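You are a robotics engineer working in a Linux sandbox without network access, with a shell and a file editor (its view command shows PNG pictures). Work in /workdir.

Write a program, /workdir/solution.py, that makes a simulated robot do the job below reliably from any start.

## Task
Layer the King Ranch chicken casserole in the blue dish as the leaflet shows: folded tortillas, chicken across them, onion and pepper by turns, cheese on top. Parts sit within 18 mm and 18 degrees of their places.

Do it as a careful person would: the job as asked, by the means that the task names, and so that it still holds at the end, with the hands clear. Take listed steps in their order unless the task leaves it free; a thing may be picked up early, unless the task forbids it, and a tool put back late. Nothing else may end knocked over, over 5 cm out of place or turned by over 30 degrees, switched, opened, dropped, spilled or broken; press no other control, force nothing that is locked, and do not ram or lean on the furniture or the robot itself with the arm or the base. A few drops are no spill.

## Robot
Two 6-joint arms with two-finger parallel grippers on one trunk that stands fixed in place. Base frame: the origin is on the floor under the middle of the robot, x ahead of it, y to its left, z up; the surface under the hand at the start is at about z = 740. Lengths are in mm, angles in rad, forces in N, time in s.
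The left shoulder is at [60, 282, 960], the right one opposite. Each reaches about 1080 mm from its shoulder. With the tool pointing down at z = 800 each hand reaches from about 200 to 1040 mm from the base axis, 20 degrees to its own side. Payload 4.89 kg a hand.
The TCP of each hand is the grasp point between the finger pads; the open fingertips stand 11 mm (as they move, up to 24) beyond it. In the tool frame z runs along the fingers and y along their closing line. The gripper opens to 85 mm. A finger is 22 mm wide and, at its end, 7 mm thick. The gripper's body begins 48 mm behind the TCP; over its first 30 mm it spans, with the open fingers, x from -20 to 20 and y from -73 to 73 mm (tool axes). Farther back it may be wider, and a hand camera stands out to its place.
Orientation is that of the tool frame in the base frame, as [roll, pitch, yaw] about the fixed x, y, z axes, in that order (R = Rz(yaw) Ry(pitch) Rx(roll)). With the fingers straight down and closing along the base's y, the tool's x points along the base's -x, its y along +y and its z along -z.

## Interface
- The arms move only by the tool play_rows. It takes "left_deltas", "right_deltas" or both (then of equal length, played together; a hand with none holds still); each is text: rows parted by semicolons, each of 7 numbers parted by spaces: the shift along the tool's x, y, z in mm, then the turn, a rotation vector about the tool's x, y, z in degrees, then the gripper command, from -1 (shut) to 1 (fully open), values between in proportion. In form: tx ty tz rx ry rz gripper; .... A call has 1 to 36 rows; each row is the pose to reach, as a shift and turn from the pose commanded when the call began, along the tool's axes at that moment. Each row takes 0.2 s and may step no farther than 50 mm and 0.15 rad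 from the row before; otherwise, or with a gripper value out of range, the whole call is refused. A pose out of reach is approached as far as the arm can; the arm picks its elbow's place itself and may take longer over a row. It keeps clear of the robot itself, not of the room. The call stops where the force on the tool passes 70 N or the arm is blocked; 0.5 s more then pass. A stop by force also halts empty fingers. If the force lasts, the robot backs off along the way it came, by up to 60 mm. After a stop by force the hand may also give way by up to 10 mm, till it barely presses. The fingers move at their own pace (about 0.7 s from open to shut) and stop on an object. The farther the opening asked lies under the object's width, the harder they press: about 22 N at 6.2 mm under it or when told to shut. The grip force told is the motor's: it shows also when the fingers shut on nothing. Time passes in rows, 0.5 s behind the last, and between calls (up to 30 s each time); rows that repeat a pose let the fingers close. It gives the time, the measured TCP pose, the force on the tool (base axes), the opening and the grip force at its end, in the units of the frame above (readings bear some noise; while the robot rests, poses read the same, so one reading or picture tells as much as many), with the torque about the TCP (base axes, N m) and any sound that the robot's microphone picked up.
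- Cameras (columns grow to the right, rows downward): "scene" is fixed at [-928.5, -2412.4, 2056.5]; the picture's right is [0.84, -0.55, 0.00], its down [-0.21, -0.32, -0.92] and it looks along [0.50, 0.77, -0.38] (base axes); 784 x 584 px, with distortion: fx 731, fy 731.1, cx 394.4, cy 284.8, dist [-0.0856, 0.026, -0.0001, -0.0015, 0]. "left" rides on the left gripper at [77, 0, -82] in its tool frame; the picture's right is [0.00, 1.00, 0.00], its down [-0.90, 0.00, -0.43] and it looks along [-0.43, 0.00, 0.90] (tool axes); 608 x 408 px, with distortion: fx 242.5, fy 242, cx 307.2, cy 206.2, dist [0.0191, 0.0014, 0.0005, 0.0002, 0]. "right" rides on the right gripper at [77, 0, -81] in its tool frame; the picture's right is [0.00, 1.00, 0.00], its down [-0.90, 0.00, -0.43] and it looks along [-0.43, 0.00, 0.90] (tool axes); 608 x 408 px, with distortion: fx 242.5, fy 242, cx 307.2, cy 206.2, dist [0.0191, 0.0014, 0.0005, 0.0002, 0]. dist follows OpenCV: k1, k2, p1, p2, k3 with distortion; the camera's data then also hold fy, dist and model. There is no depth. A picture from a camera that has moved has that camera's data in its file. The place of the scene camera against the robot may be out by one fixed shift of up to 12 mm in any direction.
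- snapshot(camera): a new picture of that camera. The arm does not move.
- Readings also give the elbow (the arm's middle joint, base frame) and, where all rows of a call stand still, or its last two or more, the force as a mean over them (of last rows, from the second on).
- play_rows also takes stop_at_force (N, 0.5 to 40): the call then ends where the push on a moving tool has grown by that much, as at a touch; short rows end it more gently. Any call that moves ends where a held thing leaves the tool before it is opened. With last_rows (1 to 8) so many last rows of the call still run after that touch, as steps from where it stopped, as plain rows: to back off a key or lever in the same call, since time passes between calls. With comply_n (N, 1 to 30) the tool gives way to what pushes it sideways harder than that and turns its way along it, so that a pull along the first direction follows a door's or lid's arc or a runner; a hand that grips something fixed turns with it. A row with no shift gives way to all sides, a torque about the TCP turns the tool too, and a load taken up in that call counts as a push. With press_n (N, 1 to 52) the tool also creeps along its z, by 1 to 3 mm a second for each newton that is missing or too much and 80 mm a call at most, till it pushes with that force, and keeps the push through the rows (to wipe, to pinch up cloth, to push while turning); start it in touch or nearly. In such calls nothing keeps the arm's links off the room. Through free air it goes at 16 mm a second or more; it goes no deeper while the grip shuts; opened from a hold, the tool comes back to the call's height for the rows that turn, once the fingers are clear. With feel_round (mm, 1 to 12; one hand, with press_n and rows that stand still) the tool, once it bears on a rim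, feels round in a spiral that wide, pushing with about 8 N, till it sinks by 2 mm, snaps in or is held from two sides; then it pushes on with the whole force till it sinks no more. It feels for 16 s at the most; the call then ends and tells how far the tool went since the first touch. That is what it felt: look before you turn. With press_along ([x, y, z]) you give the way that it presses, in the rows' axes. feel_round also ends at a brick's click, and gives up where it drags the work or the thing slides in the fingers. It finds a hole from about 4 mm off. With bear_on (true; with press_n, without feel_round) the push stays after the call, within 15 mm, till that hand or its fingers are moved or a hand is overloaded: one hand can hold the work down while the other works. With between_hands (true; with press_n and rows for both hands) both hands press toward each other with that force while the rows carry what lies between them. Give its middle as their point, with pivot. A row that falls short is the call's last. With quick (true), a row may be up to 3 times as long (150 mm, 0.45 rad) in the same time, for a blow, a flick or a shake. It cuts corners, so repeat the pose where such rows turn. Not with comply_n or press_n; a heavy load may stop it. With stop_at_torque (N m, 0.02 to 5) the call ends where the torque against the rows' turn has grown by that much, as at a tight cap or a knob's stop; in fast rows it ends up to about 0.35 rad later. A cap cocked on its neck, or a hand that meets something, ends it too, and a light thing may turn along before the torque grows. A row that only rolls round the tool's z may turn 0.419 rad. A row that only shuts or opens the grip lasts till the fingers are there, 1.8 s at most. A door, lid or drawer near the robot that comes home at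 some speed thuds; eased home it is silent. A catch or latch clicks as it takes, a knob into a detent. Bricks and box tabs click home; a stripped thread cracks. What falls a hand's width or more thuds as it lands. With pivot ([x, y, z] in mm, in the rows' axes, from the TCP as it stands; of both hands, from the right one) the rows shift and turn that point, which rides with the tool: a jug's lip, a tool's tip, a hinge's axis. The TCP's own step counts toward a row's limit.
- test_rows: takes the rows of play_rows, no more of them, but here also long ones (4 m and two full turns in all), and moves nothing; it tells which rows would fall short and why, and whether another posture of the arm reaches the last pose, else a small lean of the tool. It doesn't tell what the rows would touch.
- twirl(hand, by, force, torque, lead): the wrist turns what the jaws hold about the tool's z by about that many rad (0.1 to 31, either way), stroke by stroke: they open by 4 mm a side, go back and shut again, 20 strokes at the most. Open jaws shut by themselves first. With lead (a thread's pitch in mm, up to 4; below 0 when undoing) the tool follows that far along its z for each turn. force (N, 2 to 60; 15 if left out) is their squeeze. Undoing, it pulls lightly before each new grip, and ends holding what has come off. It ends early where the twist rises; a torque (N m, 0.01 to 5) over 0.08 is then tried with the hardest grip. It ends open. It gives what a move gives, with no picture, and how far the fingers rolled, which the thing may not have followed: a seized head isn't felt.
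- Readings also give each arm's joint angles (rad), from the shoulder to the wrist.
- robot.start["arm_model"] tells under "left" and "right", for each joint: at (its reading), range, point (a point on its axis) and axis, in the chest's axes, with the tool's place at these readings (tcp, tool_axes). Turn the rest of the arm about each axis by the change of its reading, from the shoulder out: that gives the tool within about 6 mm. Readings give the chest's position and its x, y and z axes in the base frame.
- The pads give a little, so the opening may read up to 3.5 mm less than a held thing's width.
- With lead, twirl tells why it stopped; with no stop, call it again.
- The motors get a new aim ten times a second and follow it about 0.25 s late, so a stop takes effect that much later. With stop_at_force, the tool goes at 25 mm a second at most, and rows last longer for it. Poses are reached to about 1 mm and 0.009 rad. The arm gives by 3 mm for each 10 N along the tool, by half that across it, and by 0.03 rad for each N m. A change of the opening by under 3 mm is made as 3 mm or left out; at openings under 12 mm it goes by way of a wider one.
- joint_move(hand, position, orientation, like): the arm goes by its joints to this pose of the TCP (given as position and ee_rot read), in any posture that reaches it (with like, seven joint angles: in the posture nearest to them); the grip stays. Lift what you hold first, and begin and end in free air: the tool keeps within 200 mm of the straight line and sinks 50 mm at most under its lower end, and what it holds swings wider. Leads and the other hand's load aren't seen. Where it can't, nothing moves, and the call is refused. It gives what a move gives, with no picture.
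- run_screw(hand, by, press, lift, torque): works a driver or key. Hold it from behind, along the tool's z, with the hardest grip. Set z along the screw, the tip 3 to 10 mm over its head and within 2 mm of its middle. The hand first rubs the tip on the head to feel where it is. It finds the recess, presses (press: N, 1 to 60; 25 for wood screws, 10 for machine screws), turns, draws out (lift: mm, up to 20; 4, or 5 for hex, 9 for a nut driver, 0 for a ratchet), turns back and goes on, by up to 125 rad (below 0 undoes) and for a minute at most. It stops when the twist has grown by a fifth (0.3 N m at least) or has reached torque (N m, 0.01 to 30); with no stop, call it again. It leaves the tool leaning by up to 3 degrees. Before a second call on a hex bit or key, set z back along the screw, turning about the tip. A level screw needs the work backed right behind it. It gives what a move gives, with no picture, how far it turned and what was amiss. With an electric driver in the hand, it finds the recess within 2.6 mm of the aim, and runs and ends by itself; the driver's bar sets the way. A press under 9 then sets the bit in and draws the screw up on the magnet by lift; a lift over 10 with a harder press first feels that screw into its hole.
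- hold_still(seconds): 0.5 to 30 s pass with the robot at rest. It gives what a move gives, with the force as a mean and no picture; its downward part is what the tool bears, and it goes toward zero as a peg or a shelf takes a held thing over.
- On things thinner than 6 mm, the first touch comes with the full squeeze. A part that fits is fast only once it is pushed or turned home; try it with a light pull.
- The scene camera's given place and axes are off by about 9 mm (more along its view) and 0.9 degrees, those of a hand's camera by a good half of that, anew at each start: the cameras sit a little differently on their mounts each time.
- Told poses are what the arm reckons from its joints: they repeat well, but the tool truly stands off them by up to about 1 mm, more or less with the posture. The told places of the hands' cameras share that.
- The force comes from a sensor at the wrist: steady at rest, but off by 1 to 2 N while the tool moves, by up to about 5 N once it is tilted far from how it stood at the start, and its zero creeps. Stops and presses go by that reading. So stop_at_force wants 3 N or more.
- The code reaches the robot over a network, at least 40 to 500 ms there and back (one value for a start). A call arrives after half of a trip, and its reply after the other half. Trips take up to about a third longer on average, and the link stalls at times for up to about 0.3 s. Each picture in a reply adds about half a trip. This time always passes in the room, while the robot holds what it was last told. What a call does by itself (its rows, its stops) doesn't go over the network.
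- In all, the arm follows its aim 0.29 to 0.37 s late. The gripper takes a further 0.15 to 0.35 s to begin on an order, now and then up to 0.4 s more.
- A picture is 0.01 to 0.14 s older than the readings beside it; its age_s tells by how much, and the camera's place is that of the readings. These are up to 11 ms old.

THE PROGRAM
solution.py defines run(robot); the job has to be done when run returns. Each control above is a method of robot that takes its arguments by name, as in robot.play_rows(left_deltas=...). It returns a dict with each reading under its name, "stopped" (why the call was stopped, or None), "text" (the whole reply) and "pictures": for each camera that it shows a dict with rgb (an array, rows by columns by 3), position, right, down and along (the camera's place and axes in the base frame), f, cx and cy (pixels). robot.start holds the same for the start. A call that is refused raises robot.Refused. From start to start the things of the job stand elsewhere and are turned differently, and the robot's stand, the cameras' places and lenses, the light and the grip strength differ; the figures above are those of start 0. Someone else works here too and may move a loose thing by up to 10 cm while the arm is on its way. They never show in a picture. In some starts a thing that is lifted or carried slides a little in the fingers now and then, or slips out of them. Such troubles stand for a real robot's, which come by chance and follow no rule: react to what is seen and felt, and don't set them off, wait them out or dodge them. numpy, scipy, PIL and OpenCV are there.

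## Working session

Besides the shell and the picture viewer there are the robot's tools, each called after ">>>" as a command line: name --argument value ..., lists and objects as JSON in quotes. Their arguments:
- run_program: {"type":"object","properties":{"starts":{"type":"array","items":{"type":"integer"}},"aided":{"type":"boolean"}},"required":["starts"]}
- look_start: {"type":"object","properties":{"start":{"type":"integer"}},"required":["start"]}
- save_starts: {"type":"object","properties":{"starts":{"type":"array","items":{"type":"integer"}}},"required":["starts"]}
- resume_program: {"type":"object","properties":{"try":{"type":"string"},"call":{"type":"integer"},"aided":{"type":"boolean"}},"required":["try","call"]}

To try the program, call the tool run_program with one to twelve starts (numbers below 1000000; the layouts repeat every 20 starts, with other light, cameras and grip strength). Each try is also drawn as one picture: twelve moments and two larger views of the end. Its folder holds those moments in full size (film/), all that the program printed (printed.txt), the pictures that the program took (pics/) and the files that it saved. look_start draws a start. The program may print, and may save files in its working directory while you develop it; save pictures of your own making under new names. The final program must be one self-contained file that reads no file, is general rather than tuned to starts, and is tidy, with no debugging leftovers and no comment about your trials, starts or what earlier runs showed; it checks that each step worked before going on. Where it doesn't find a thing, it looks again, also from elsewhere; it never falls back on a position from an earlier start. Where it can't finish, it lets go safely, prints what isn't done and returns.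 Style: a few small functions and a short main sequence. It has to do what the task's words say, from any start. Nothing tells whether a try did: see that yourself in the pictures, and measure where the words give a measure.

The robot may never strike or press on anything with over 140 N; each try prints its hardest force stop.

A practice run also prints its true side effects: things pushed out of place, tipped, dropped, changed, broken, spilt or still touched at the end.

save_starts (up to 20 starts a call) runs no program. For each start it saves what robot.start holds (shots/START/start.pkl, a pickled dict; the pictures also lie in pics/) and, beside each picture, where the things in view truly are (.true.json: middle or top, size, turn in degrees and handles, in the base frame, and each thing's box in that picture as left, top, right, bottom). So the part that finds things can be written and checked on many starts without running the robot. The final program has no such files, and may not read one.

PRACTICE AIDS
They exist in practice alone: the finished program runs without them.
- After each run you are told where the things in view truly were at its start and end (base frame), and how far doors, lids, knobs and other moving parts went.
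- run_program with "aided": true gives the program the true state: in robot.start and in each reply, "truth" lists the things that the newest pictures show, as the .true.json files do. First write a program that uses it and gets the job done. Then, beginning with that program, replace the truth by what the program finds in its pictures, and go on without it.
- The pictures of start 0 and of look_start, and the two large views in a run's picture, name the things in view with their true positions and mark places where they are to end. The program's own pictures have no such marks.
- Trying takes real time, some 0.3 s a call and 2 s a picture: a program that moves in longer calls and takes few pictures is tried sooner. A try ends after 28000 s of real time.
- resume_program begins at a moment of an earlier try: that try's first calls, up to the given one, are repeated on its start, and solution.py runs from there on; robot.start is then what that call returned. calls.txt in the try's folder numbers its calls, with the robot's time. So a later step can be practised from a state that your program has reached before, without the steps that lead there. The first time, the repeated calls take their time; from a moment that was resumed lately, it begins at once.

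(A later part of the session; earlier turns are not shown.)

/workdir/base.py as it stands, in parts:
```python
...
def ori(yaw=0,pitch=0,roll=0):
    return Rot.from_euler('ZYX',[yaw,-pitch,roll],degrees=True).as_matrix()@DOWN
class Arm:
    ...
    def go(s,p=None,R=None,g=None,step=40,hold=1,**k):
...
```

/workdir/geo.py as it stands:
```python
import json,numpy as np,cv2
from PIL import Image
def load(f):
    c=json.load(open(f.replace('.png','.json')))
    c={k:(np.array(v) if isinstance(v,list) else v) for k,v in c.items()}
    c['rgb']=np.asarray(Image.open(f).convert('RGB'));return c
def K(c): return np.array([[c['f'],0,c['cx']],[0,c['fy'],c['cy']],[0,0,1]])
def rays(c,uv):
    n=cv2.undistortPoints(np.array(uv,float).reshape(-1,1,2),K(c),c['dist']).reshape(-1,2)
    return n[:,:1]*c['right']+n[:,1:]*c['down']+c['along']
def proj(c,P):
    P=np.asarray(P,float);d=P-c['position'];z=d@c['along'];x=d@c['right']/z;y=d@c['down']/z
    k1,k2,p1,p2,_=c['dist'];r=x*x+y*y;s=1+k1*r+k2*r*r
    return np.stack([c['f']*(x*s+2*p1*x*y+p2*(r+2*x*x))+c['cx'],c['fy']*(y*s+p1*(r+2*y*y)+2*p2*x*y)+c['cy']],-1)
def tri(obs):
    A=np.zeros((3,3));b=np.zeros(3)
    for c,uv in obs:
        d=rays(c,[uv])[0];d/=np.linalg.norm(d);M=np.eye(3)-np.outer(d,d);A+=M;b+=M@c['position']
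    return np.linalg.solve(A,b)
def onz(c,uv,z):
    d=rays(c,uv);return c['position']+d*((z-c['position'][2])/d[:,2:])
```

```bash
cd /workdir; cut -c1-220 runs/006_start0/printed.txt | awk '{ if ($1=="left"||$1=="right") {n=split($0,a,"->"); print $1,$2,$3,a[2]} else print}' | sed 's/\[-\?3.1[^]]*\]//' ; python3 - <<'E'
from geo import *
import glob
fs=sorted(glob.glob('runs/006_start0/pics/*t.png'))[2:]
print(fs)
ims=[load(f)['rgb'][::-1,::-1] for f in fs];ims.append(ims[0]*0)
Image.fromarray(np.vstack([np.hstack(ims[i:i+2]) for i in range(0,8,2)])).save('/workdir/pics/grip.png')
E
```

```text
right 2.3 None  [599.8, -299.8, 1000.2]  F [-0.6, 0.0, -0.4] w 85 85.2 0.1
left 4.4 None  [564.8, 375.1, 899.5]  F [-0.5, 1.0, 0.4] w 66 66.5 0.0
left 6.4 None  [565.2, 374.3, 778.6]  F [0.8, 0.3, 1.0] w 66 66.5 0.1
left 8.9 None  [565.2, 374.4, 778.6]  F [0.9, 0.6, 1.0] w 53 53.3 0.1
left 11.5 None  [565.2, 374.4, 778.6]  F [0.8, 0.7, 0.8] w 49 49.9 0.7
left 14.1 None  [565.2, 374.3, 778.9]  F [0.9, 1.0, 1.1] w 46 48.0 5.2
left 15.8 None  [564.3, 375.5, 859.7]  F [0.2, 0.3, -0.1] w 46 48.0 5.0
[{'name': 'folded tortilla', 'centre': [564.0, 376.0, 842.0], 'size': [50.0, 141.0, 14.0], 'yaw': -90.0, 'tilt': 0, 'foot_top_z': [835.0, 849.0]}]
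left 18.1 None  [565.2, 375.1, 779.2]  F [0.4, 0.1, 0.2] w 46 48.0 5.4
left 20.4 None  [565.4, 375.1, 779.0]  F [0.6, 0.4, 0.5] w 66 66.7 0.0
left 22.4 None  [565.4, 374.9, 900.0]  F [0.4, 0.8, -0.2] w 66 66.7 0.1
left 24.6 None  [734.4, 294.6, 900.2]  F [-0.1, 0.9, 1.0] w 66 66.7 0.0
left 26.5 None  [735.2, 295.2, 778.0]  F [0.7, 0.3, 0.3] w 66 66.7 0.0
left 29.1 None  [735.2, 295.2, 778.1]  F [0.6, 0.0, 0.3] w 53 52.8 0.0
left 31.2 None  [735.2, 295.2, 778.1]  F [0.7, 0.4, 0.6] w 49 49.9 0.1
left 33.8 None  [735.5, 295.3, 778.8]  F [0.6, 0.5, 2.3] w 0 45.1 17.0
left 35.6 None  [735.1, 294.5, 859.3]  F [0.9, -0.5, -0.8] w 0 43.7 19.0
[{'name': 'folded tortilla', 'centre': [735.0, 295.0, 841.0], 'size': [50.0, 141.0, 14.0], 'yaw': -90.0, 'tilt': 0, 'foot_top_z': [834.0, 848.0]}]
left 37.8 None  [735.2, 295.7, 779.4]  F [0.6, 0.3, 0.6] w 0 43.7 18.8
left 40.2 None  [734.5, 294.8, 779.1]  F [0.2, 0.8, -0.2] w 66 66.0 0.0
left 42.1 None  [735.4, 295.6, 900.3]  F [0.4, 0.4, -0.6] w 66 66.0 0.1
right 46.1 None  [610.5, -186.0, 899.4]  F [0.3, -1.3, 0.5] w 61 61.2 0.1
right 48.1 None  [610.1, -186.0, 779.1]  F [0.4, 0.2, 0.8] w 61 61.2 0.0
right 50.6 None  [610.2, -186.0, 779.0]  F [0.3, 0.6, 0.9] w 48 48.0 0.1
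right 53.2 None  [610.2, -186.0, 779.0]  F [0.2, -0.2, 0.5] w 44 44.9 1.3
right 55.8 None  [610.2, -186.0, 779.2]  F [-0.1, -0.2, 1.7] w 41 43.7 7.5
right 57.5 None  [610.0, -186.3, 859.7]  F [0.2, 0.4, -0.9] w 41 43.7 7.6
[{'name': 'chicken piece', 'centre': [610.0, -186.0, 843.0], 'size': [115.0, 45.0, 18.0], 'yaw': -90.0, 'tilt': 0, 'foot_top_z': [834.0, 852.0]}]
right 59.6 None  [610.3, -185.6, 779.6]  F [-0.1, -0.1, 0.0] w 41 43.7 7.1
right 61.9 None  [610.2, -185.6, 779.7]  F [-0.3, 0.1, 0.5] w 61 61.2 0.1
right 63.9 None  [609.9, -186.0, 900.2]  F [0.1, -0.8, -0.4] w 61 61.2 0.1
right 66.0 None  [769.8, -186.6, 900.8]  F [0.1, -0.3, 0.5] w 61 61.2 0.1
right 68.0 None  [770.3, -186.5, 778.6]  F [0.0, 0.2, 1.1] w 61 61.2 0.1
right 70.6 None  [770.2, -186.6, 778.5]  F [-0.1, -0.1, 0.5] w 48 48.0 0.1
right 72.7 None  [770.2, -186.6, 778.6]  F [-0.3, 0.0, 0.9] w 44 44.9 1.2
right 75.3 None  [770.3, -186.5, 778.9]  F [0.2, 0.2, 0.6] w 0 42.5 20.4
right 77.0 None  [769.6, -185.9, 860.1]  F [0.1, -0.1, -1.9] w 0 42.5 20.7
[{'name': 'chicken piece', 'centre': [770.0, -185.0, 844.0], 'size': [115.0, 45.0, 18.0], 'yaw': -90.0, 'tilt': 0, 'foot_top_z': [835.0, 853.0]}]
right 79.3 None  [770.6, -186.4, 779.8]  F [0.3, -0.4, 0.0] w 0 42.5 20.8
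right 81.7 None  [770.6, -186.4, 779.8]  F [0.7, -0.3, 1.0] w 61 61.7 0.1
right 83.6 None  [769.5, -185.7, 899.5]  F [0.2, -0.2, 0.0] w 61 61.7 0.0
right 87.6 None  [650.7, -297.9, 900.5]  F [-0.1, 0.6, 0.4] w 60 61.7 0.0
right 89.5 None  [650.0, -298.7, 779.0]  F [0.1, -0.6, 0.9] w 60 61.7 0.1
right 92.1 None  [650.0, -298.7, 779.1]  F [0.0, -0.7, 0.8] w 47 47.5 0.1
right 94.5 None  [650.0, -298.7, 779.1]  F [0.1, -0.5, 0.8] w 43 43.9 0.9
right 96.8 None  [650.1, -298.3, 779.5]  F [0.1, -0.6, 1.1] w 0 41.3 20.3
right 98.6 None  [649.8, -298.2, 859.4]  F [0.2, -0.3, 0.0] w 0 41.3 20.7
[{'name': 'half onion slice', 'centre': [650.0, -298.0, 841.0], 'size': [44.0, 88.0, 14.0], 'yaw': -90.0, 'tilt': 0, 'foot_top_z': [834.0, 848.0]}]
right 100.6 None  [649.5, -297.6, 780.3]  F [0.4, -0.5, 0.8] w 0 41.3 20.3
right 103.2 None  [649.7, -297.7, 780.1]  F [0.8, -0.6, 0.9] w 60 60.5 0.0
right 105.0 None  [649.8, -297.8, 900.4]  F [-0.2, -0.2, 0.2] w 60 60.5 0.1
right 108.5 None  [802.6, -52.8, 899.5]  F [-0.3, -0.8, 0.9] w 66 66.5 0.1
right 110.4 None  [804.0, -53.0, 778.1]  F [-0.2, -0.8, 0.5] w 66 66.5 0.1
right 113.0 None  [804.1, -53.0, 777.9]  F [0.1, -0.9, 0.4] w 53 53.3 0.2
right 115.5 None  [804.1, -53.0, 777.9]  F [0.0, -0.8, 0.3] w 49 49.9 1.0
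right 118.1 None  [804.1, -53.0, 778.2]  F [0.0, -0.4, 0.5] w 0 49.7 19.0
right 119.9 None  [802.8, -53.6, 860.0]  F [0.0, -0.9, -0.1] w 0 49.7 19.1
[{'name': 'cheese slice', 'centre': [803.0, -53.0, 841.0], 'size': [76.0, 50.0, 10.0], 'yaw': 107.0, 'tilt': 0, 'foot_top_z': [836.0, 846.0]}]
right 122.1 None  [803.0, -52.9, 778.9]  F [-0.1, -1.0, 0.4] w 0 49.7 19.6
right 124.7 None  [802.9, -53.0, 778.9]  F [0.1, -0.7, 0.6] w 66 66.7 0.0
right 126.7 None  [802.2, -52.3, 900.1]  F [0.5, 0.0, 0.0] w 66 66.5 0.1
right 130.0 None  [599.9, -299.7, 1000.2]  F [1.1, -0.4, 0.0] w 66 66.5 0.0
left 132.6 None  [599.7, 70.5, 949.9]  F [0.5, 0.5, 0.4] w 66 65.5 0.1
[{'name': 'folded tortilla', 'centre': [565.0, 295.0, 761.0], 'size': [50.0, 141.0, 14.0], 'yaw': -90.0, 'tilt': 0, 'foot_top_z': [754.0, 768.0]}, {'name': 'folded tortilla', 'centre': [565.0, 375.0, 761.0], 'size': [50.
['runs/006_start0/pics/010_left.png', 'runs/006_start0/pics/023_left.png', 'runs/006_start0/pics/036_right.png', 'runs/006_start0/pics/049_right.png', 'runs/006_start0/pics/062_right.png', 'runs/006_start0/pics/075_right.png', 'runs/006_start0/pics/083_left.png']
```

View /workdir/pics/grip.png

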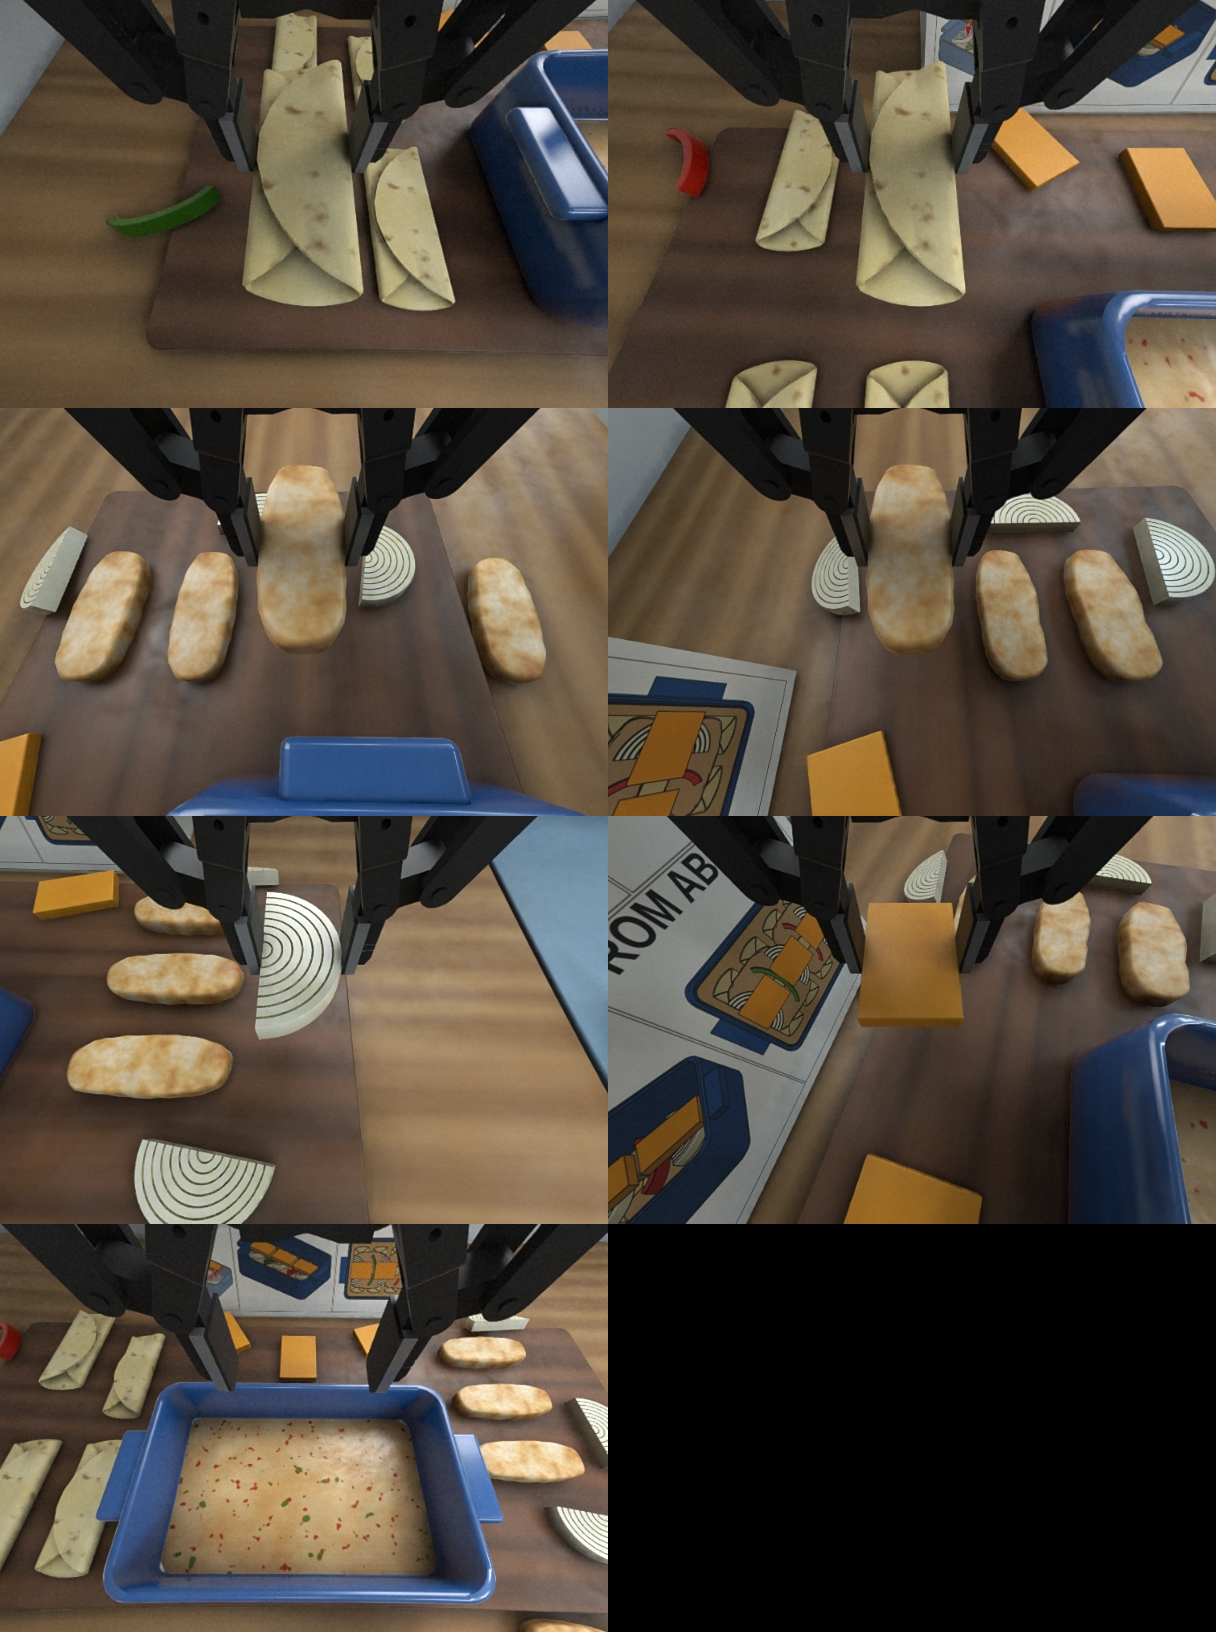

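```bash
cd /workdir; cp base.py solution.py; cat >> solution.py <<'E'
def tip(w): return 11+np.sqrt(57.5**2-(w/2-5.5)**2)-44
def run(robot):
    L=Arm(robot,'left');R=Arm(robot,'right')
    R.go([450,-450,1050])
    w=54
    L.go([580,70,900],ori(0),g=w,hold=3)
    for off,z0 in ((72,778),(76,795),(80,800),(84,805),(88,812),(91,820),(94,828),(97,832),(100,836)):
        L.go([580,70+off,z0+tip(w)+8]) if off>72 else (L.go([580,70+off,900]),L.go([580,70+off,z0+tip(w)+8]))
        L.go([580,70+off,z0+tip(w)+4])
        o=L.go([580,70+off,max(764,z0-40)+tip(w)],step=1.5,stop_at_force=3)
        print('PROBE',off,'tip z',round(L.p[2]-tip(w),1),L.p[1]-70)
        L.go([580,70+off-1,870])
    L.go([580,70,900],g=30,hold=3)
    for yaw,d in ((0,(0,1)),(0,(0,-1)),(90,(1,0)),(90,(-1,0))):
        d=np.array(d);half=132 if d[1] else 83
        L.go([580,70,890],ori(yaw))
        L.go([*(np.array([580,70])+d*(half-40)),812+tip(30)])
        L.go([*(np.array([580,70])+d*(half-10)),812+tip(30)],step=1,stop_at_force=3)
        print('WALL',d,L.p[:2]-[580,70]);L.go([580,70,890])
    o=robot.snapshot(camera='scene');print([t for t in o['truth'] if 'dish' in t['name']])
    o=robot.snapshot(camera='left');print([t for t in o['truth'] if 'dish' in t['name']])
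    for (x,y),g in (((565,375),45),((735,295),44),((776,383),43),((565,295),42)):
        yaw=90 if 0 else 0
        L.go([x,y+(0),900],ori(0),g=62)
        if y==295 and x==565: L.go([x,y,900])
        L.go([x,y,757+tip(50)]);L.go(g=g,hold=6);L.go([x,y,800]);L.go([x,y,758+tip(50)]);L.go(g=62,hold=3);L.go([x,y,900])
E
```

```text
(no output)
```

>>> run_program --starts '[0]' --aided true

```text
start 0: the program ran to its end; ended at 191 s after 87 calls; force stops 0; side effects: none; picture: runs/007_start0/film.png
truly, at the start (base frame, mm): folded tortilla middle [565.0, 295.0, 761.0], turned -90.0 degrees; folded tortilla middle [565.0, 375.0, 761.0], turned -90.0 degrees; folded tortilla middle [735.0, 295.0, 761.0], turned -90.0 degrees; folded tortilla middle [776.0, 383.0, 761.0], turned 89.0 degrees; chicken piece middle [437.0, -189.0, 749.0], turned 81.0 degrees; chicken piece middle [610.0, -186.0, 763.0], turned -90.0 degrees; chicken piece middle [690.0, -186.0, 763.0], turned -90.0 degrees; chicken piece middle [770.0, -186.0, 763.0], turned -90.0 degrees; half onion slice middle [532.0, -233.0, 761.0], turned 170.0 degrees; half onion slice middle [650.0, -298.0, 761.0], turned -90.0 degrees; half onion slice middle [840.0, -224.0, 757.0], turned 10.0 degrees; green pepper strip middle [564.0, 487.0, 758.0], turned -169.0 degrees; red pepper strip middle [793.0, 493.0, 757.0], turned -52.0 degrees; cheese slice middle [805.0, 185.0, 759.0], turned 30.0 degrees; cheese slice middle [763.0, 74.0, 759.0], turned 180.0 degrees; cheese slice middle [803.0, -53.0, 759.0], turned 107.0 degrees
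truly, at the end (base frame, mm): folded tortilla middle [564.0, 296.0, 761.0], turned -90.0 degrees; folded tortilla middle [565.0, 375.0, 761.0], turned -90.0 degrees; folded tortilla middle [734.0, 296.0, 761.0], turned -90.0 degrees; folded tortilla middle [776.0, 383.0, 761.0], turned 89.0 degrees; chicken piece middle [437.0, -189.0, 749.0], turned 81.0 degrees; chicken piece middle [610.0, -186.0, 763.0], turned -90.0 degrees; chicken piece middle [690.0, -186.0, 763.0], turned -90.0 degrees; chicken piece middle [770.0, -186.0, 763.0], turned -90.0 degrees; half onion slice middle [532.0, -233.0, 761.0], turned 170.0 degrees; half onion slice middle [650.0, -298.0, 761.0], turned -90.0 degrees; half onion slice middle [840.0, -224.0, 757.0], turned 10.0 degrees; green pepper strip middle [564.0, 487.0, 758.0], turned -169.0 degrees; red pepper strip middle [793.0, 493.0, 757.0], turned -52.0 degrees; cheese slice middle [805.0, 185.0, 759.0], turned 30.0 degrees; cheese slice middle [763.0, 74.0, 759.0], turned 180.0 degrees; cheese slice middle [803.0, -53.0, 759.0], turned 107.0 degrees
, 294.1, 899.8] [3.14, -0.003, 3.138] F [-0.6, 0.9, 0.5] w 62 61.9 0.0
left 152.2 None [735.0, 295.0, 778.1] -> [735.1, 294.7, 777.8] [3.14, -0.002, 3.138] F [0.4, 0.1, 0.5] w 62 61.9 0.1
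left 155.2 None [735.1, 294.7, 777.8] -> [734.3, 295.2, 778.4] [-3.141, -0.002, 3.138] F [0.3, 1.2, 3.7] w 44 47.3 9.3
left 156.5 None [735, 295, 800] -> [735.9, 294.5, 799.0] [-3.141, -0.002, 3.138] F [0.3, 1.3, 0.0] w 44 47.3 9.6
left 157.9 None [735.0, 295.0, 779.1] -> [734.8, 295.3, 779.6] [3.14, -0.002, 3.138] F [0.3, 1.2, 0.2] w 44 47.3 9.4
left 160.0 None [734.8, 295.3, 779.6] -> [734.8, 295.3, 779.5] [3.14, -0.002, 3.138] F [0.0, 1.1, 0.4] w 62 62.9 0.0
left 162.0 None [735, 295, 900] -> [734.9, 295.3, 900.5] [-3.141, -0.002, 3.138] F [0.1, 0.4, -0.7] w 62 62.9 0.0
left 163.8 None [776, 383, 900] -> [776.6, 383.2, 899.1] [-3.141, -0.002, 3.138] F [0.0, 0.1, -0.4] w 62 62.9 0.0
left 165.7 None [776.0, 383.0, 778.1] -> [775.4, 382.9, 778.6] [-3.141, -0.002, 3.138] F [0.2, 0.9, 0.6] w 62 62.9 0.1
left 168.7 None [775.4, 382.9, 778.6] -> [775.8, 383.0, 779.2] [3.14, -0.002, 3.138] F [0.6, 1.0, 3.3] w 43 47.3 12.1
left 170.1 None [776, 383, 800] -> [775.7, 382.9, 798.9] [-3.141, -0.002, 3.138] F [-0.2, 0.6, -0.4] w 43 47.3 12.4
left 171.4 None [776.0, 383.0, 779.1] -> [775.8, 382.8, 779.7] [-3.141, -0.002, 3.138] F [0.5, 0.2, -0.2] w 43 47.3 12.2
left 173.8 None [775.8, 382.8, 779.7] -> [775.9, 382.8, 779.7] [-3.141, -0.002, 3.138] F [0.8, 0.2, 0.0] w 62 62.4 0.1
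left 175.7 None [776, 383, 900] -> [776.6, 382.8, 900.1] [-3.141, -0.002, 3.138] F [0.8, 0.3, 0.2] w 62 62.4 0.0
left 178.1 None [565, 295, 900] -> [564.8, 295.0, 899.5] [-3.136, 0.0, -3.136] F [1.1, 0.6, 0.1] w 62 62.4 0.0
left 179.4 None [565, 295, 900] -> [565.1, 295.1, 899.5] [-3.136, 0.0, -3.136] F [0.7, 0.6, 0.2] w 62 62.4 0.2
left 181.4 None [565.0, 295.0, 778.1] -> [565.6, 297.6, 778.9] [-3.122, -0.002, -3.138] F [0.3, 8.4, 5.7] w 62 61.9 0.0
left 184.2 None [565.6, 297.6, 778.9] -> [565.3, 294.8, 778.4] [3.14, 0.0, -3.138] F [0.2, 0.6, -0.1] w 42 46.8 12.7
left 185.5 None [565, 295, 800] -> [565.1, 294.9, 800.0] [3.14, 0.0, -3.138] F [0.3, 1.0, -0.9] w 42 46.8 12.3
left 186.9 None [565.0, 295.0, 779.1] -> [564.4, 295.2, 779.1] [3.14, 0.0, -3.138] F [0.4, 1.0, 0.0] w 42 46.8 12.0
left 189.1 None [564.4, 295.2, 779.1] -> [564.4, 296.8, 779.1] [-3.138, 0.0, -3.14] F [0.0, 6.2, 0.1] w 62 61.2 0.1
left 191.0 None [565, 295, 900] -> [565.3, 293.7, 900.2] [3.14, 0.0, -3.138] F [0.2, 0.8, -0.3] w 62 62.4 0.0
```

```bash
cd /workdir; grep -E 'PROBE|WALL|dish|^\[|w 45' runs/007_start0/printed.txt | cut -c1-300; python3 - <<'E'
from geo import *
import pickle,glob
ims=[]
def ortho(c,x0,x1,y0,y1,z,s):
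    X,Y=np.meshgrid(np.arange(x1,x0,-1/s),np.arange(y1,y0,-1/s),indexing='ij')
    uv=proj(c,np.stack([X,Y,X*0+z],-1)).astype(np.float32)
    return cv2.remap(c['rgb'],uv[...,0],uv[...,1],cv2.INTER_LINEAR)
dish={0:(580,70),2:(580,20),3:(630,-30),4:(680,70),17:(580,120),13:(630,20)}
for s,(x,y) in dish.items():
    d=pickle.load(open(f'shots/{s}/start.pkl','rb'))
    a=ortho(d['pictures']['left'],x-250,x+450,y,y+750,754,.8);b=ortho(d['pictures']['right'],x-250,x+450,y-700,y,754,.8)
    im=np.hstack([a,b]).copy()
    for yy in range(-700,751,100): cv2.line(im,(int((750-yy)*.8),0),(int((750-yy)*.8),999),(0,255,0),1);cv2.putText(im,str(yy),(int((750-yy)*.8),550),0,.4,(255,255,0))
    for xx in range(-200,451,100): cv2.line(im,(0,int((450-xx)*.8)),(1999,int((450-xx)*.8)),(0,255,0),1);cv2.putText(im,str(xx),(0,int((450-xx)*.8)),0,.4,(255,255,0))
    ims.append(cv2.resize(im,None,fx=.7,fy=.7,interpolation=cv2.INTER_AREA))
Image.fromarray(np.vstack([np.hstack(ims[i:i+2]) for i in (0,2,4)])).save('pics/ortho.png')
E
```

```text
PROBE 72 tip z 764.1 72.0
PROBE 76 tip z 773.9 75.69999999999999
PROBE 80 tip z 780.8 80.19999999999999
PROBE 84 tip z 782.8 84.30000000000001
PROBE 88 tip z 784.5 88.0
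PROBE 91 tip z 786.3 91.0
PROBE 94 tip z 792.3 93.5
PROBE 97 tip z 819.5 96.4
PROBE 100 tip z 820.1 99.9
WALL [0 1] [ -0.3 106.3]
WALL [ 0 -1] [ 1.000e-01 -1.065e+02]
WALL [1 0] [56.4  0.2]
WALL [-1  0] [-56.6  -0.5]
[]
[]
left 141.2 None [564.9, 375.1, 777.8] -> [564.8, 375.1, 778.3] [-3.14, 0.005, -3.133] F [-0.6, 0.2, 1.6] w 45 47.5 7.9
left 142.6 None [565, 375, 800] -> [565.0, 375.0, 800.1] [-3.14, 0.005, -3.133] F [0.3, 0.3, -1.0] w 45 47.5 7.5
left 144.0 None [565.0, 375.0, 779.1] -> [564.8, 375.1, 778.8] [-3.14, 0.005, -3.133] F [0.6, 1.0, -0.2] w 45 47.5 7.5
```

View /workdir/pics/ortho.png

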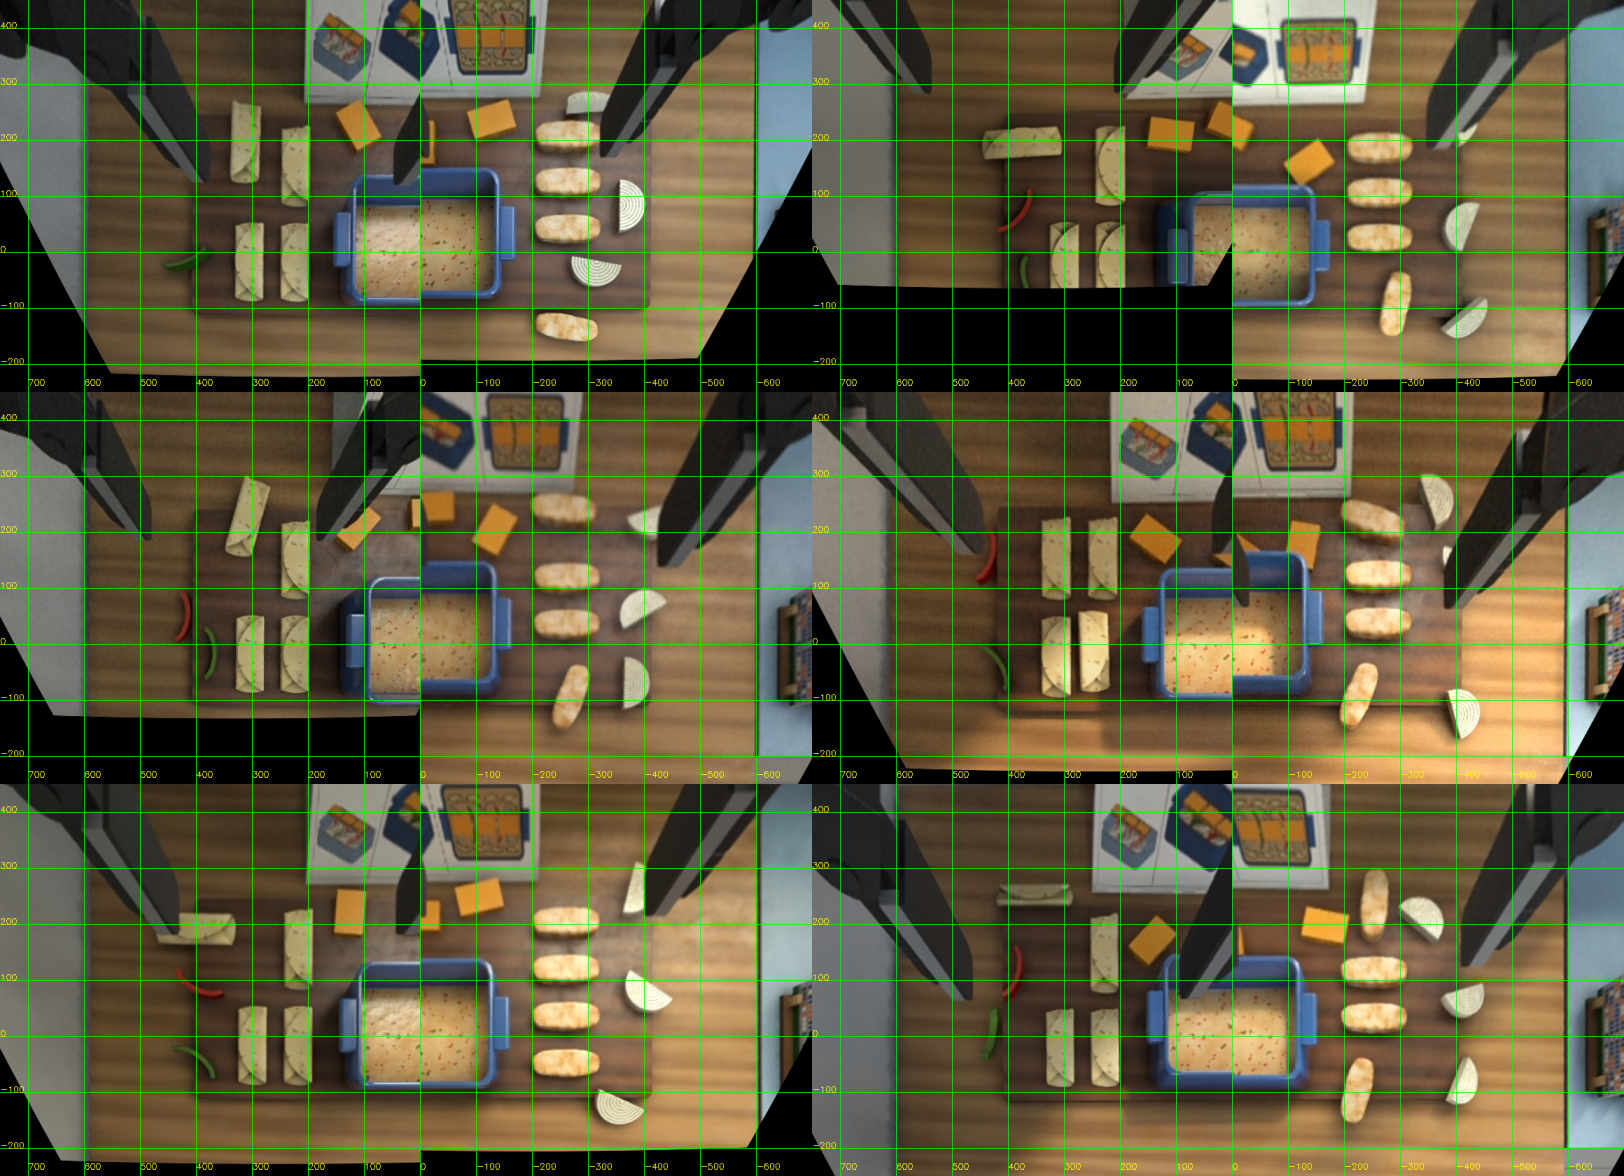

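```bash
cd /workdir; cp base.py solution.py; sed -i 's/^        print(s.side.*/        if o["stopped"] or np.linalg.norm(s.p-p)>4: print(s.side,o["stopped"],p,s.p)/' solution.py; cat >> solution.py <<'E'
LOG=[]
def snap(A,tag):
    o=A.robot.snapshot(camera=A.side)
    LOG.append(dict(tag=tag,side=A.side,pic=o['pictures'][A.side],p=A.p,R=A.R,w=A.o[A.side+'_gripper_width'],truth=o['truth']))
    return o
def view(A,t,yaw,pitch,dist,tag):
    R=ori(yaw,pitch);a=np.radians(12)
    cam=np.array(t,float)-dist*R@np.array([-np.sin(a),0,np.cos(a)])
    A.go(cam-R@np.array([77,0,-82]),R,step=48);return snap(A,tag)
def run(robot):
    L=Arm(robot,'left');R=Arm(robot,'right')
    T=robot.start['truth']
    t=[x['centre'] for x in T if x['name']=='chicken piece' and x['yaw']==-90 and x['centre'][1]%50==14]
    y=t[0][1]+256
    t=[x['centre'] for x in T if x['name']=='folded tortilla' and x['yaw']==-90 and x['centre'][0]%5==0]
    x=[c[0]+15 if (c[0]+15)%50==30 else c[0]-155 for c in t][0]
    D=np.array([x,y,762.]);print(D);LOG.append(dict(tag='dish',D=D))
    L.go([450,380,1050])
    for A,s in ((R,-1),(L,1)):
        view(A,[630,40,762],0,-12,400,'over')
        view(A,D,0,-12,280,'cal');view(A,D,70,5,280,'cal');view(A,D,-70,5,280,'cal')
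        view(A,D+[170,0,0],0,-12,330,'survey')
        seen={}
        for dx in (170,-40):
            o=view(A,D+[dx,s*300,0],0,-12,330,'survey')
            for th in o['truth']: seen[tuple(th['centre'])]=th
        mine=[th for th in seen.values() if 'dish' not in th['name'] and (th['centre'][1]-y)*s>0]
        mine.sort(key=lambda th:-(th['tilt']+(20 if th['centre'][2]<755 else 0)+(th['yaw']!=-90)+np.random.rand()))
        kinds=set()
        for i,th in enumerate(mine):
            if th['tilt']==0 and th['centre'][2]>755 and th['name'] in kinds: continue
            if th['tilt']==0: kinds.add(th['name'])
            c=np.array(th['centre'])
            for d in ((25,65),(25,-65),(-45,0)):
                A.go([c[0]+d[0]+20,c[1]+d[1],872],ori(0),step=48);snap(A,('close',th['name'],th['centre']))
        A.go([450,s*380,1050],ori(0))
    pickle.dump(LOG,open('log.pkl','wb'))
E
```

```text
(no output)
```

>>> run_program --starts '[21,23]' --aided true

```text
start 21: the program ran to its end; ended at 100 s after 85 calls; force stops 0; side effects: none; picture: runs/008_start21/film.png
truly, at the start (base frame, mm): folded tortilla middle [565.0, 345.0, 761.0], turned -90.0 degrees; folded tortilla middle [565.0, 425.0, 761.0], turned -90.0 degrees; folded tortilla middle [735.0, 345.0, 761.0], turned -90.0 degrees; folded tortilla middle [735.0, 425.0, 761.0], turned -90.0 degrees; chicken piece middle [438.0, -43.0, 749.0], turned 90.0 degrees; chicken piece middle [610.0, -136.0, 763.0], turned -90.0 degrees; chicken piece middle [690.0, -136.0, 763.0], turned -90.0 degrees; chicken piece middle [770.0, -136.0, 763.0], turned -90.0 degrees; half onion slice middle [515.0, -284.0, 761.0], turned 34.0 degrees; half onion slice middle [620.0, -303.0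, 756.0], turned 89.0 degrees; half onion slice middle [793.0, -279.0, 761.0], turned 88.0 degrees; green pepper strip middle [478.0, 491.0, 761.0], turned 88.0 degrees; red pepper strip middle [727.0, 547.0, 752.0], turned 4.0 degrees; cheese slice middle [768.0, 242.0, 759.0], turned 173.0 degrees; cheese slice middle [756.0, 127.0, 759.0], turned -11.0 degrees; cheese slice middle [757.0, 39.0, 759.0], turned 87.0 degrees
truly, at the end (base frame, mm): folded tortilla middle [565.0, 345.0, 761.0], turned -90.0 degrees; folded tortilla middle [565.0, 425.0, 761.0], turned -90.0 degrees; folded tortilla middle [735.0, 345.0, 761.0], turned -90.0 degrees; folded tortilla middle [735.0, 425.0, 761.0], turned -90.0 degrees; chicken piece middle [438.0, -43.0, 749.0], turned 90.0 degrees; chicken piece middle [610.0, -136.0, 763.0], turned -90.0 degrees; chicken piece middle [690.0, -136.0, 763.0], turned -90.0 degrees; chicken piece middle [770.0, -136.0, 763.0], turned -90.0 degrees; half onion slice middle [515.0, -284.0, 761.0], turned 34.0 degrees; half onion slice middle [620.0, -303.0, 756.0], turned 89.0 degrees; half onion slice middle [793.0, -279.0, 761.0], turned 88.0 degrees; green pepper strip middle [478.0, 491.0, 761.0], turned 88.0 degrees; red pepper strip middle [727.0, 547.0, 752.0], turned 4.0 degrees; cheese slice middle [768.0, 242.0, 759.0], turned 173.0 degrees; cheese slice middle [756.0, 127.0, 759.0], turned -11.0 degrees; cheese slice middle [757.0, 39.0, 759.0], turned 87.0 degrees
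[580. 120. 762.]
right None [808.26860661 120.         995.78269655] [729.9 118.6 981.2]
left None [np.float64(1003.0), np.float64(298.0), 872] [962.1 275.2 872.3]
left None [np.float64(1003.0), np.float64(168.0), 872] [962.3 270.6 871.4]

start 23: the program ran to its end; ended at 101 s after 73 calls; force stops 0; side effects: none; picture: runs/008_start23/film.png
truly, at the start (base frame, mm): folded tortilla middle [615.0, 195.0, 761.0], turned -90.0 degrees; folded tortilla middle [615.0, 275.0, 761.0], turned -90.0 degrees; folded tortilla middle [785.0, 195.0, 761.0], turned -90.0 degrees; folded tortilla middle [861.0, 280.0, 761.0], turned 75.0 degrees; chicken piece middle [533.0, -294.0, 763.0], turned 160.0 degrees; chicken piece middle [660.0, -286.0, 763.0], turned -90.0 degrees; chicken piece middle [740.0, -286.0, 763.0], turned -90.0 degrees; chicken piece middle [859.0, -279.0, 763.0], turned -96.0 degrees; half onion slice middle [558.0, -409.0, 761.0], turned -91.0 degrees; half onion slice middle [694.0, -411.0, 761.0], turned 31.0 degrees; half onion slice middle [839.0, -438.0, 761.0], turned -161.0 degrees; green pepper strip middle [615.0, 345.0, 761.0], turned -90.0 degrees; red pepper strip middle [683.0, 396.0, 747.0], turned -96.0 degrees; cheese slice middle [844.0, 87.0, 759.0], turned -41.0 degrees; cheese slice middle [867.0, -48.0, 759.0], turned -88.0 degrees; cheese slice middle [827.0, -159.0, 759.0], turned 151.0 degrees
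truly, at the end (base frame, mm): folded tortilla middle [615.0, 195.0, 761.0], turned -90.0 degrees; folded tortilla middle [615.0, 275.0, 761.0], turned -90.0 degrees; folded tortilla middle [785.0, 195.0, 761.0], turned -90.0 degrees; folded tortilla middle [861.0, 280.0, 761.0], turned 75.0 degrees; chicken piece middle [533.0, -294.0, 763.0], turned 160.0 degrees; chicken piece middle [660.0, -286.0, 763.0], turned -90.0 degrees; chicken piece middle [740.0, -286.0, 763.0], turned -90.0 degrees; chicken piece middle [859.0, -279.0, 763.0], turned -96.0 degrees; half onion slice middle [558.0, -409.0, 761.0], turned -91.0 degrees; half onion slice middle [694.0, -411.0, 761.0], turned 31.0 degrees; half onion slice middle [839.0, -438.0, 761.0], turned -161.0 degrees; green pepper strip middle [615.0, 345.0, 761.0], turned -90.0 degrees; red pepper strip middle [683.0, 396.0, 747.0], turned -96.0 degrees; cheese slice middle [844.0, 87.0, 759.0], turned -41.0 degrees; cheese slice middle [867.0, -48.0, 759.0], turned -88.0 degrees; cheese slice middle [827.0, -159.0, 759.0], turned 151.0 degrees
[630. -30. 762.]
right None [858.26860661 -30.         995.78269655] [810.2 -31.1 986.4]
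left None [858.26860661 -30.         995.78269655] [784.6 -29.5 981.8]
left stopped in row 7 (left hand): the arm was blocked (forearm on something outside); the commanded pose is now the measured one [np.float64(728.0), np.float64(461.0), 872] [721.9 437.9 883.8]
left None [np.float64(889.0), np.float64(22.0), 872] [888.2  33.6 871.7]
```

```bash
cd /workdir; ls runs/008_start21; python3 - <<'E'
import pickle,numpy as np
from PIL import Image
L=pickle.load(open('runs/008_start21/log.pkl','rb'))[1:]
print([ (i,l['tag']) for i,l in enumerate(L)][:40])
print([t for l in L for t in l['truth'] if 'dish' in t['name']][:1])
idx=[0,1,2,3,5,6,7,8,9]+[i for i,l in enumerate(L) if 'red' in str(l['tag'])]
ims=[np.asarray(Image.fromarray(L[i]['pic']['rgb'][::-1,::-1]).resize((486,326))) for i in idx]
Image.fromarray(np.vstack([np.hstack(ims[i:i+3]) for i in range(0,12,3)])).save('/workdir/pics/t.png')
E
```

```text
calls.txt
film
film.png
log.pkl
pics
printed.txt
solution.py
[(0, 'over'), (1, 'cal'), (2, 'cal'), (3, 'cal'), (4, 'survey'), (5, 'survey'), (6, 'survey'), (7, ('close', 'half onion slice', [620.0, -303.0, 756.0])), (8, ('close', 'half onion slice', [620.0, -303.0, 756.0])), (9, ('close', 'half onion slice', [620.0, -303.0, 756.0])), (10, ('close', 'chicken piece', [438.0, -43.0, 749.0])), (11, ('close', 'chicken piece', [438.0, -43.0, 749.0])), (12, ('close', 'chicken piece', [438.0, -43.0, 749.0])), (13, ('close', 'half onion slice', [515.0, -284.0, 761.0])), (14, ('close', 'half onion slice', [515.0, -284.0, 761.0])), (15, ('close', 'half onion slice', [515.0, -284.0, 761.0])), (16, ('close', 'cheese slice', [757.0, 39.0, 759.0])), (17, ('close', 'cheese slice', [757.0, 39.0, 759.0])), (18, ('close', 'cheese slice', [757.0, 39.0, 759.0])), (19, 'over'), (20, 'cal'),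 (21, 'cal'), (22, 'cal'), (23, 'survey'), (24, 'survey'), (25, 'survey'), (26, ('close', 'red pepper strip', [727.0, 547.0, 752.0])), (27, ('close', 'red pepper strip', [727.0, 547.0, 752.0])), (28, ('close', 'red pepper strip', [727.0, 547.0, 752.0])), (29, ('close', 'cheese slice', [756.0, 127.0, 759.0])), (30, ('close', 'cheese slice', [756.0, 127.0, 759.0])), (31, ('close', 'cheese slice', [756.0, 127.0, 759.0])), (32, ('close', 'leaflet', [958.0, 233.0, 873.0])), (33, ('close', 'leaflet', [958.0, 233.0, 873.0])), (34, ('close', 'leaflet', [958.0, 233.0, 873.0])), (35, ('close', 'green pepper strip', [478.0, 491.0, 761.0])), (36, ('close', 'green pepper strip', [478.0, 491.0, 761.0])), (37, ('close', 'green pepper strip', [478.0, 491.0, 761.0])), (38, ('close', 'folded tortilla', [565.0, 345.0, 761.0])), (39, ('close', 'folded tortilla', [565.0, 345.0, 761.0]))]
[{'name': 'blue casserole dish', 'centre': [580.0, 120.0, 790.0], 'size': [332.0, 186.0, 72.0], 'yaw': -90.0, 'tilt': 0, 'foot_top_z': [754.0, 826.0]}]
```

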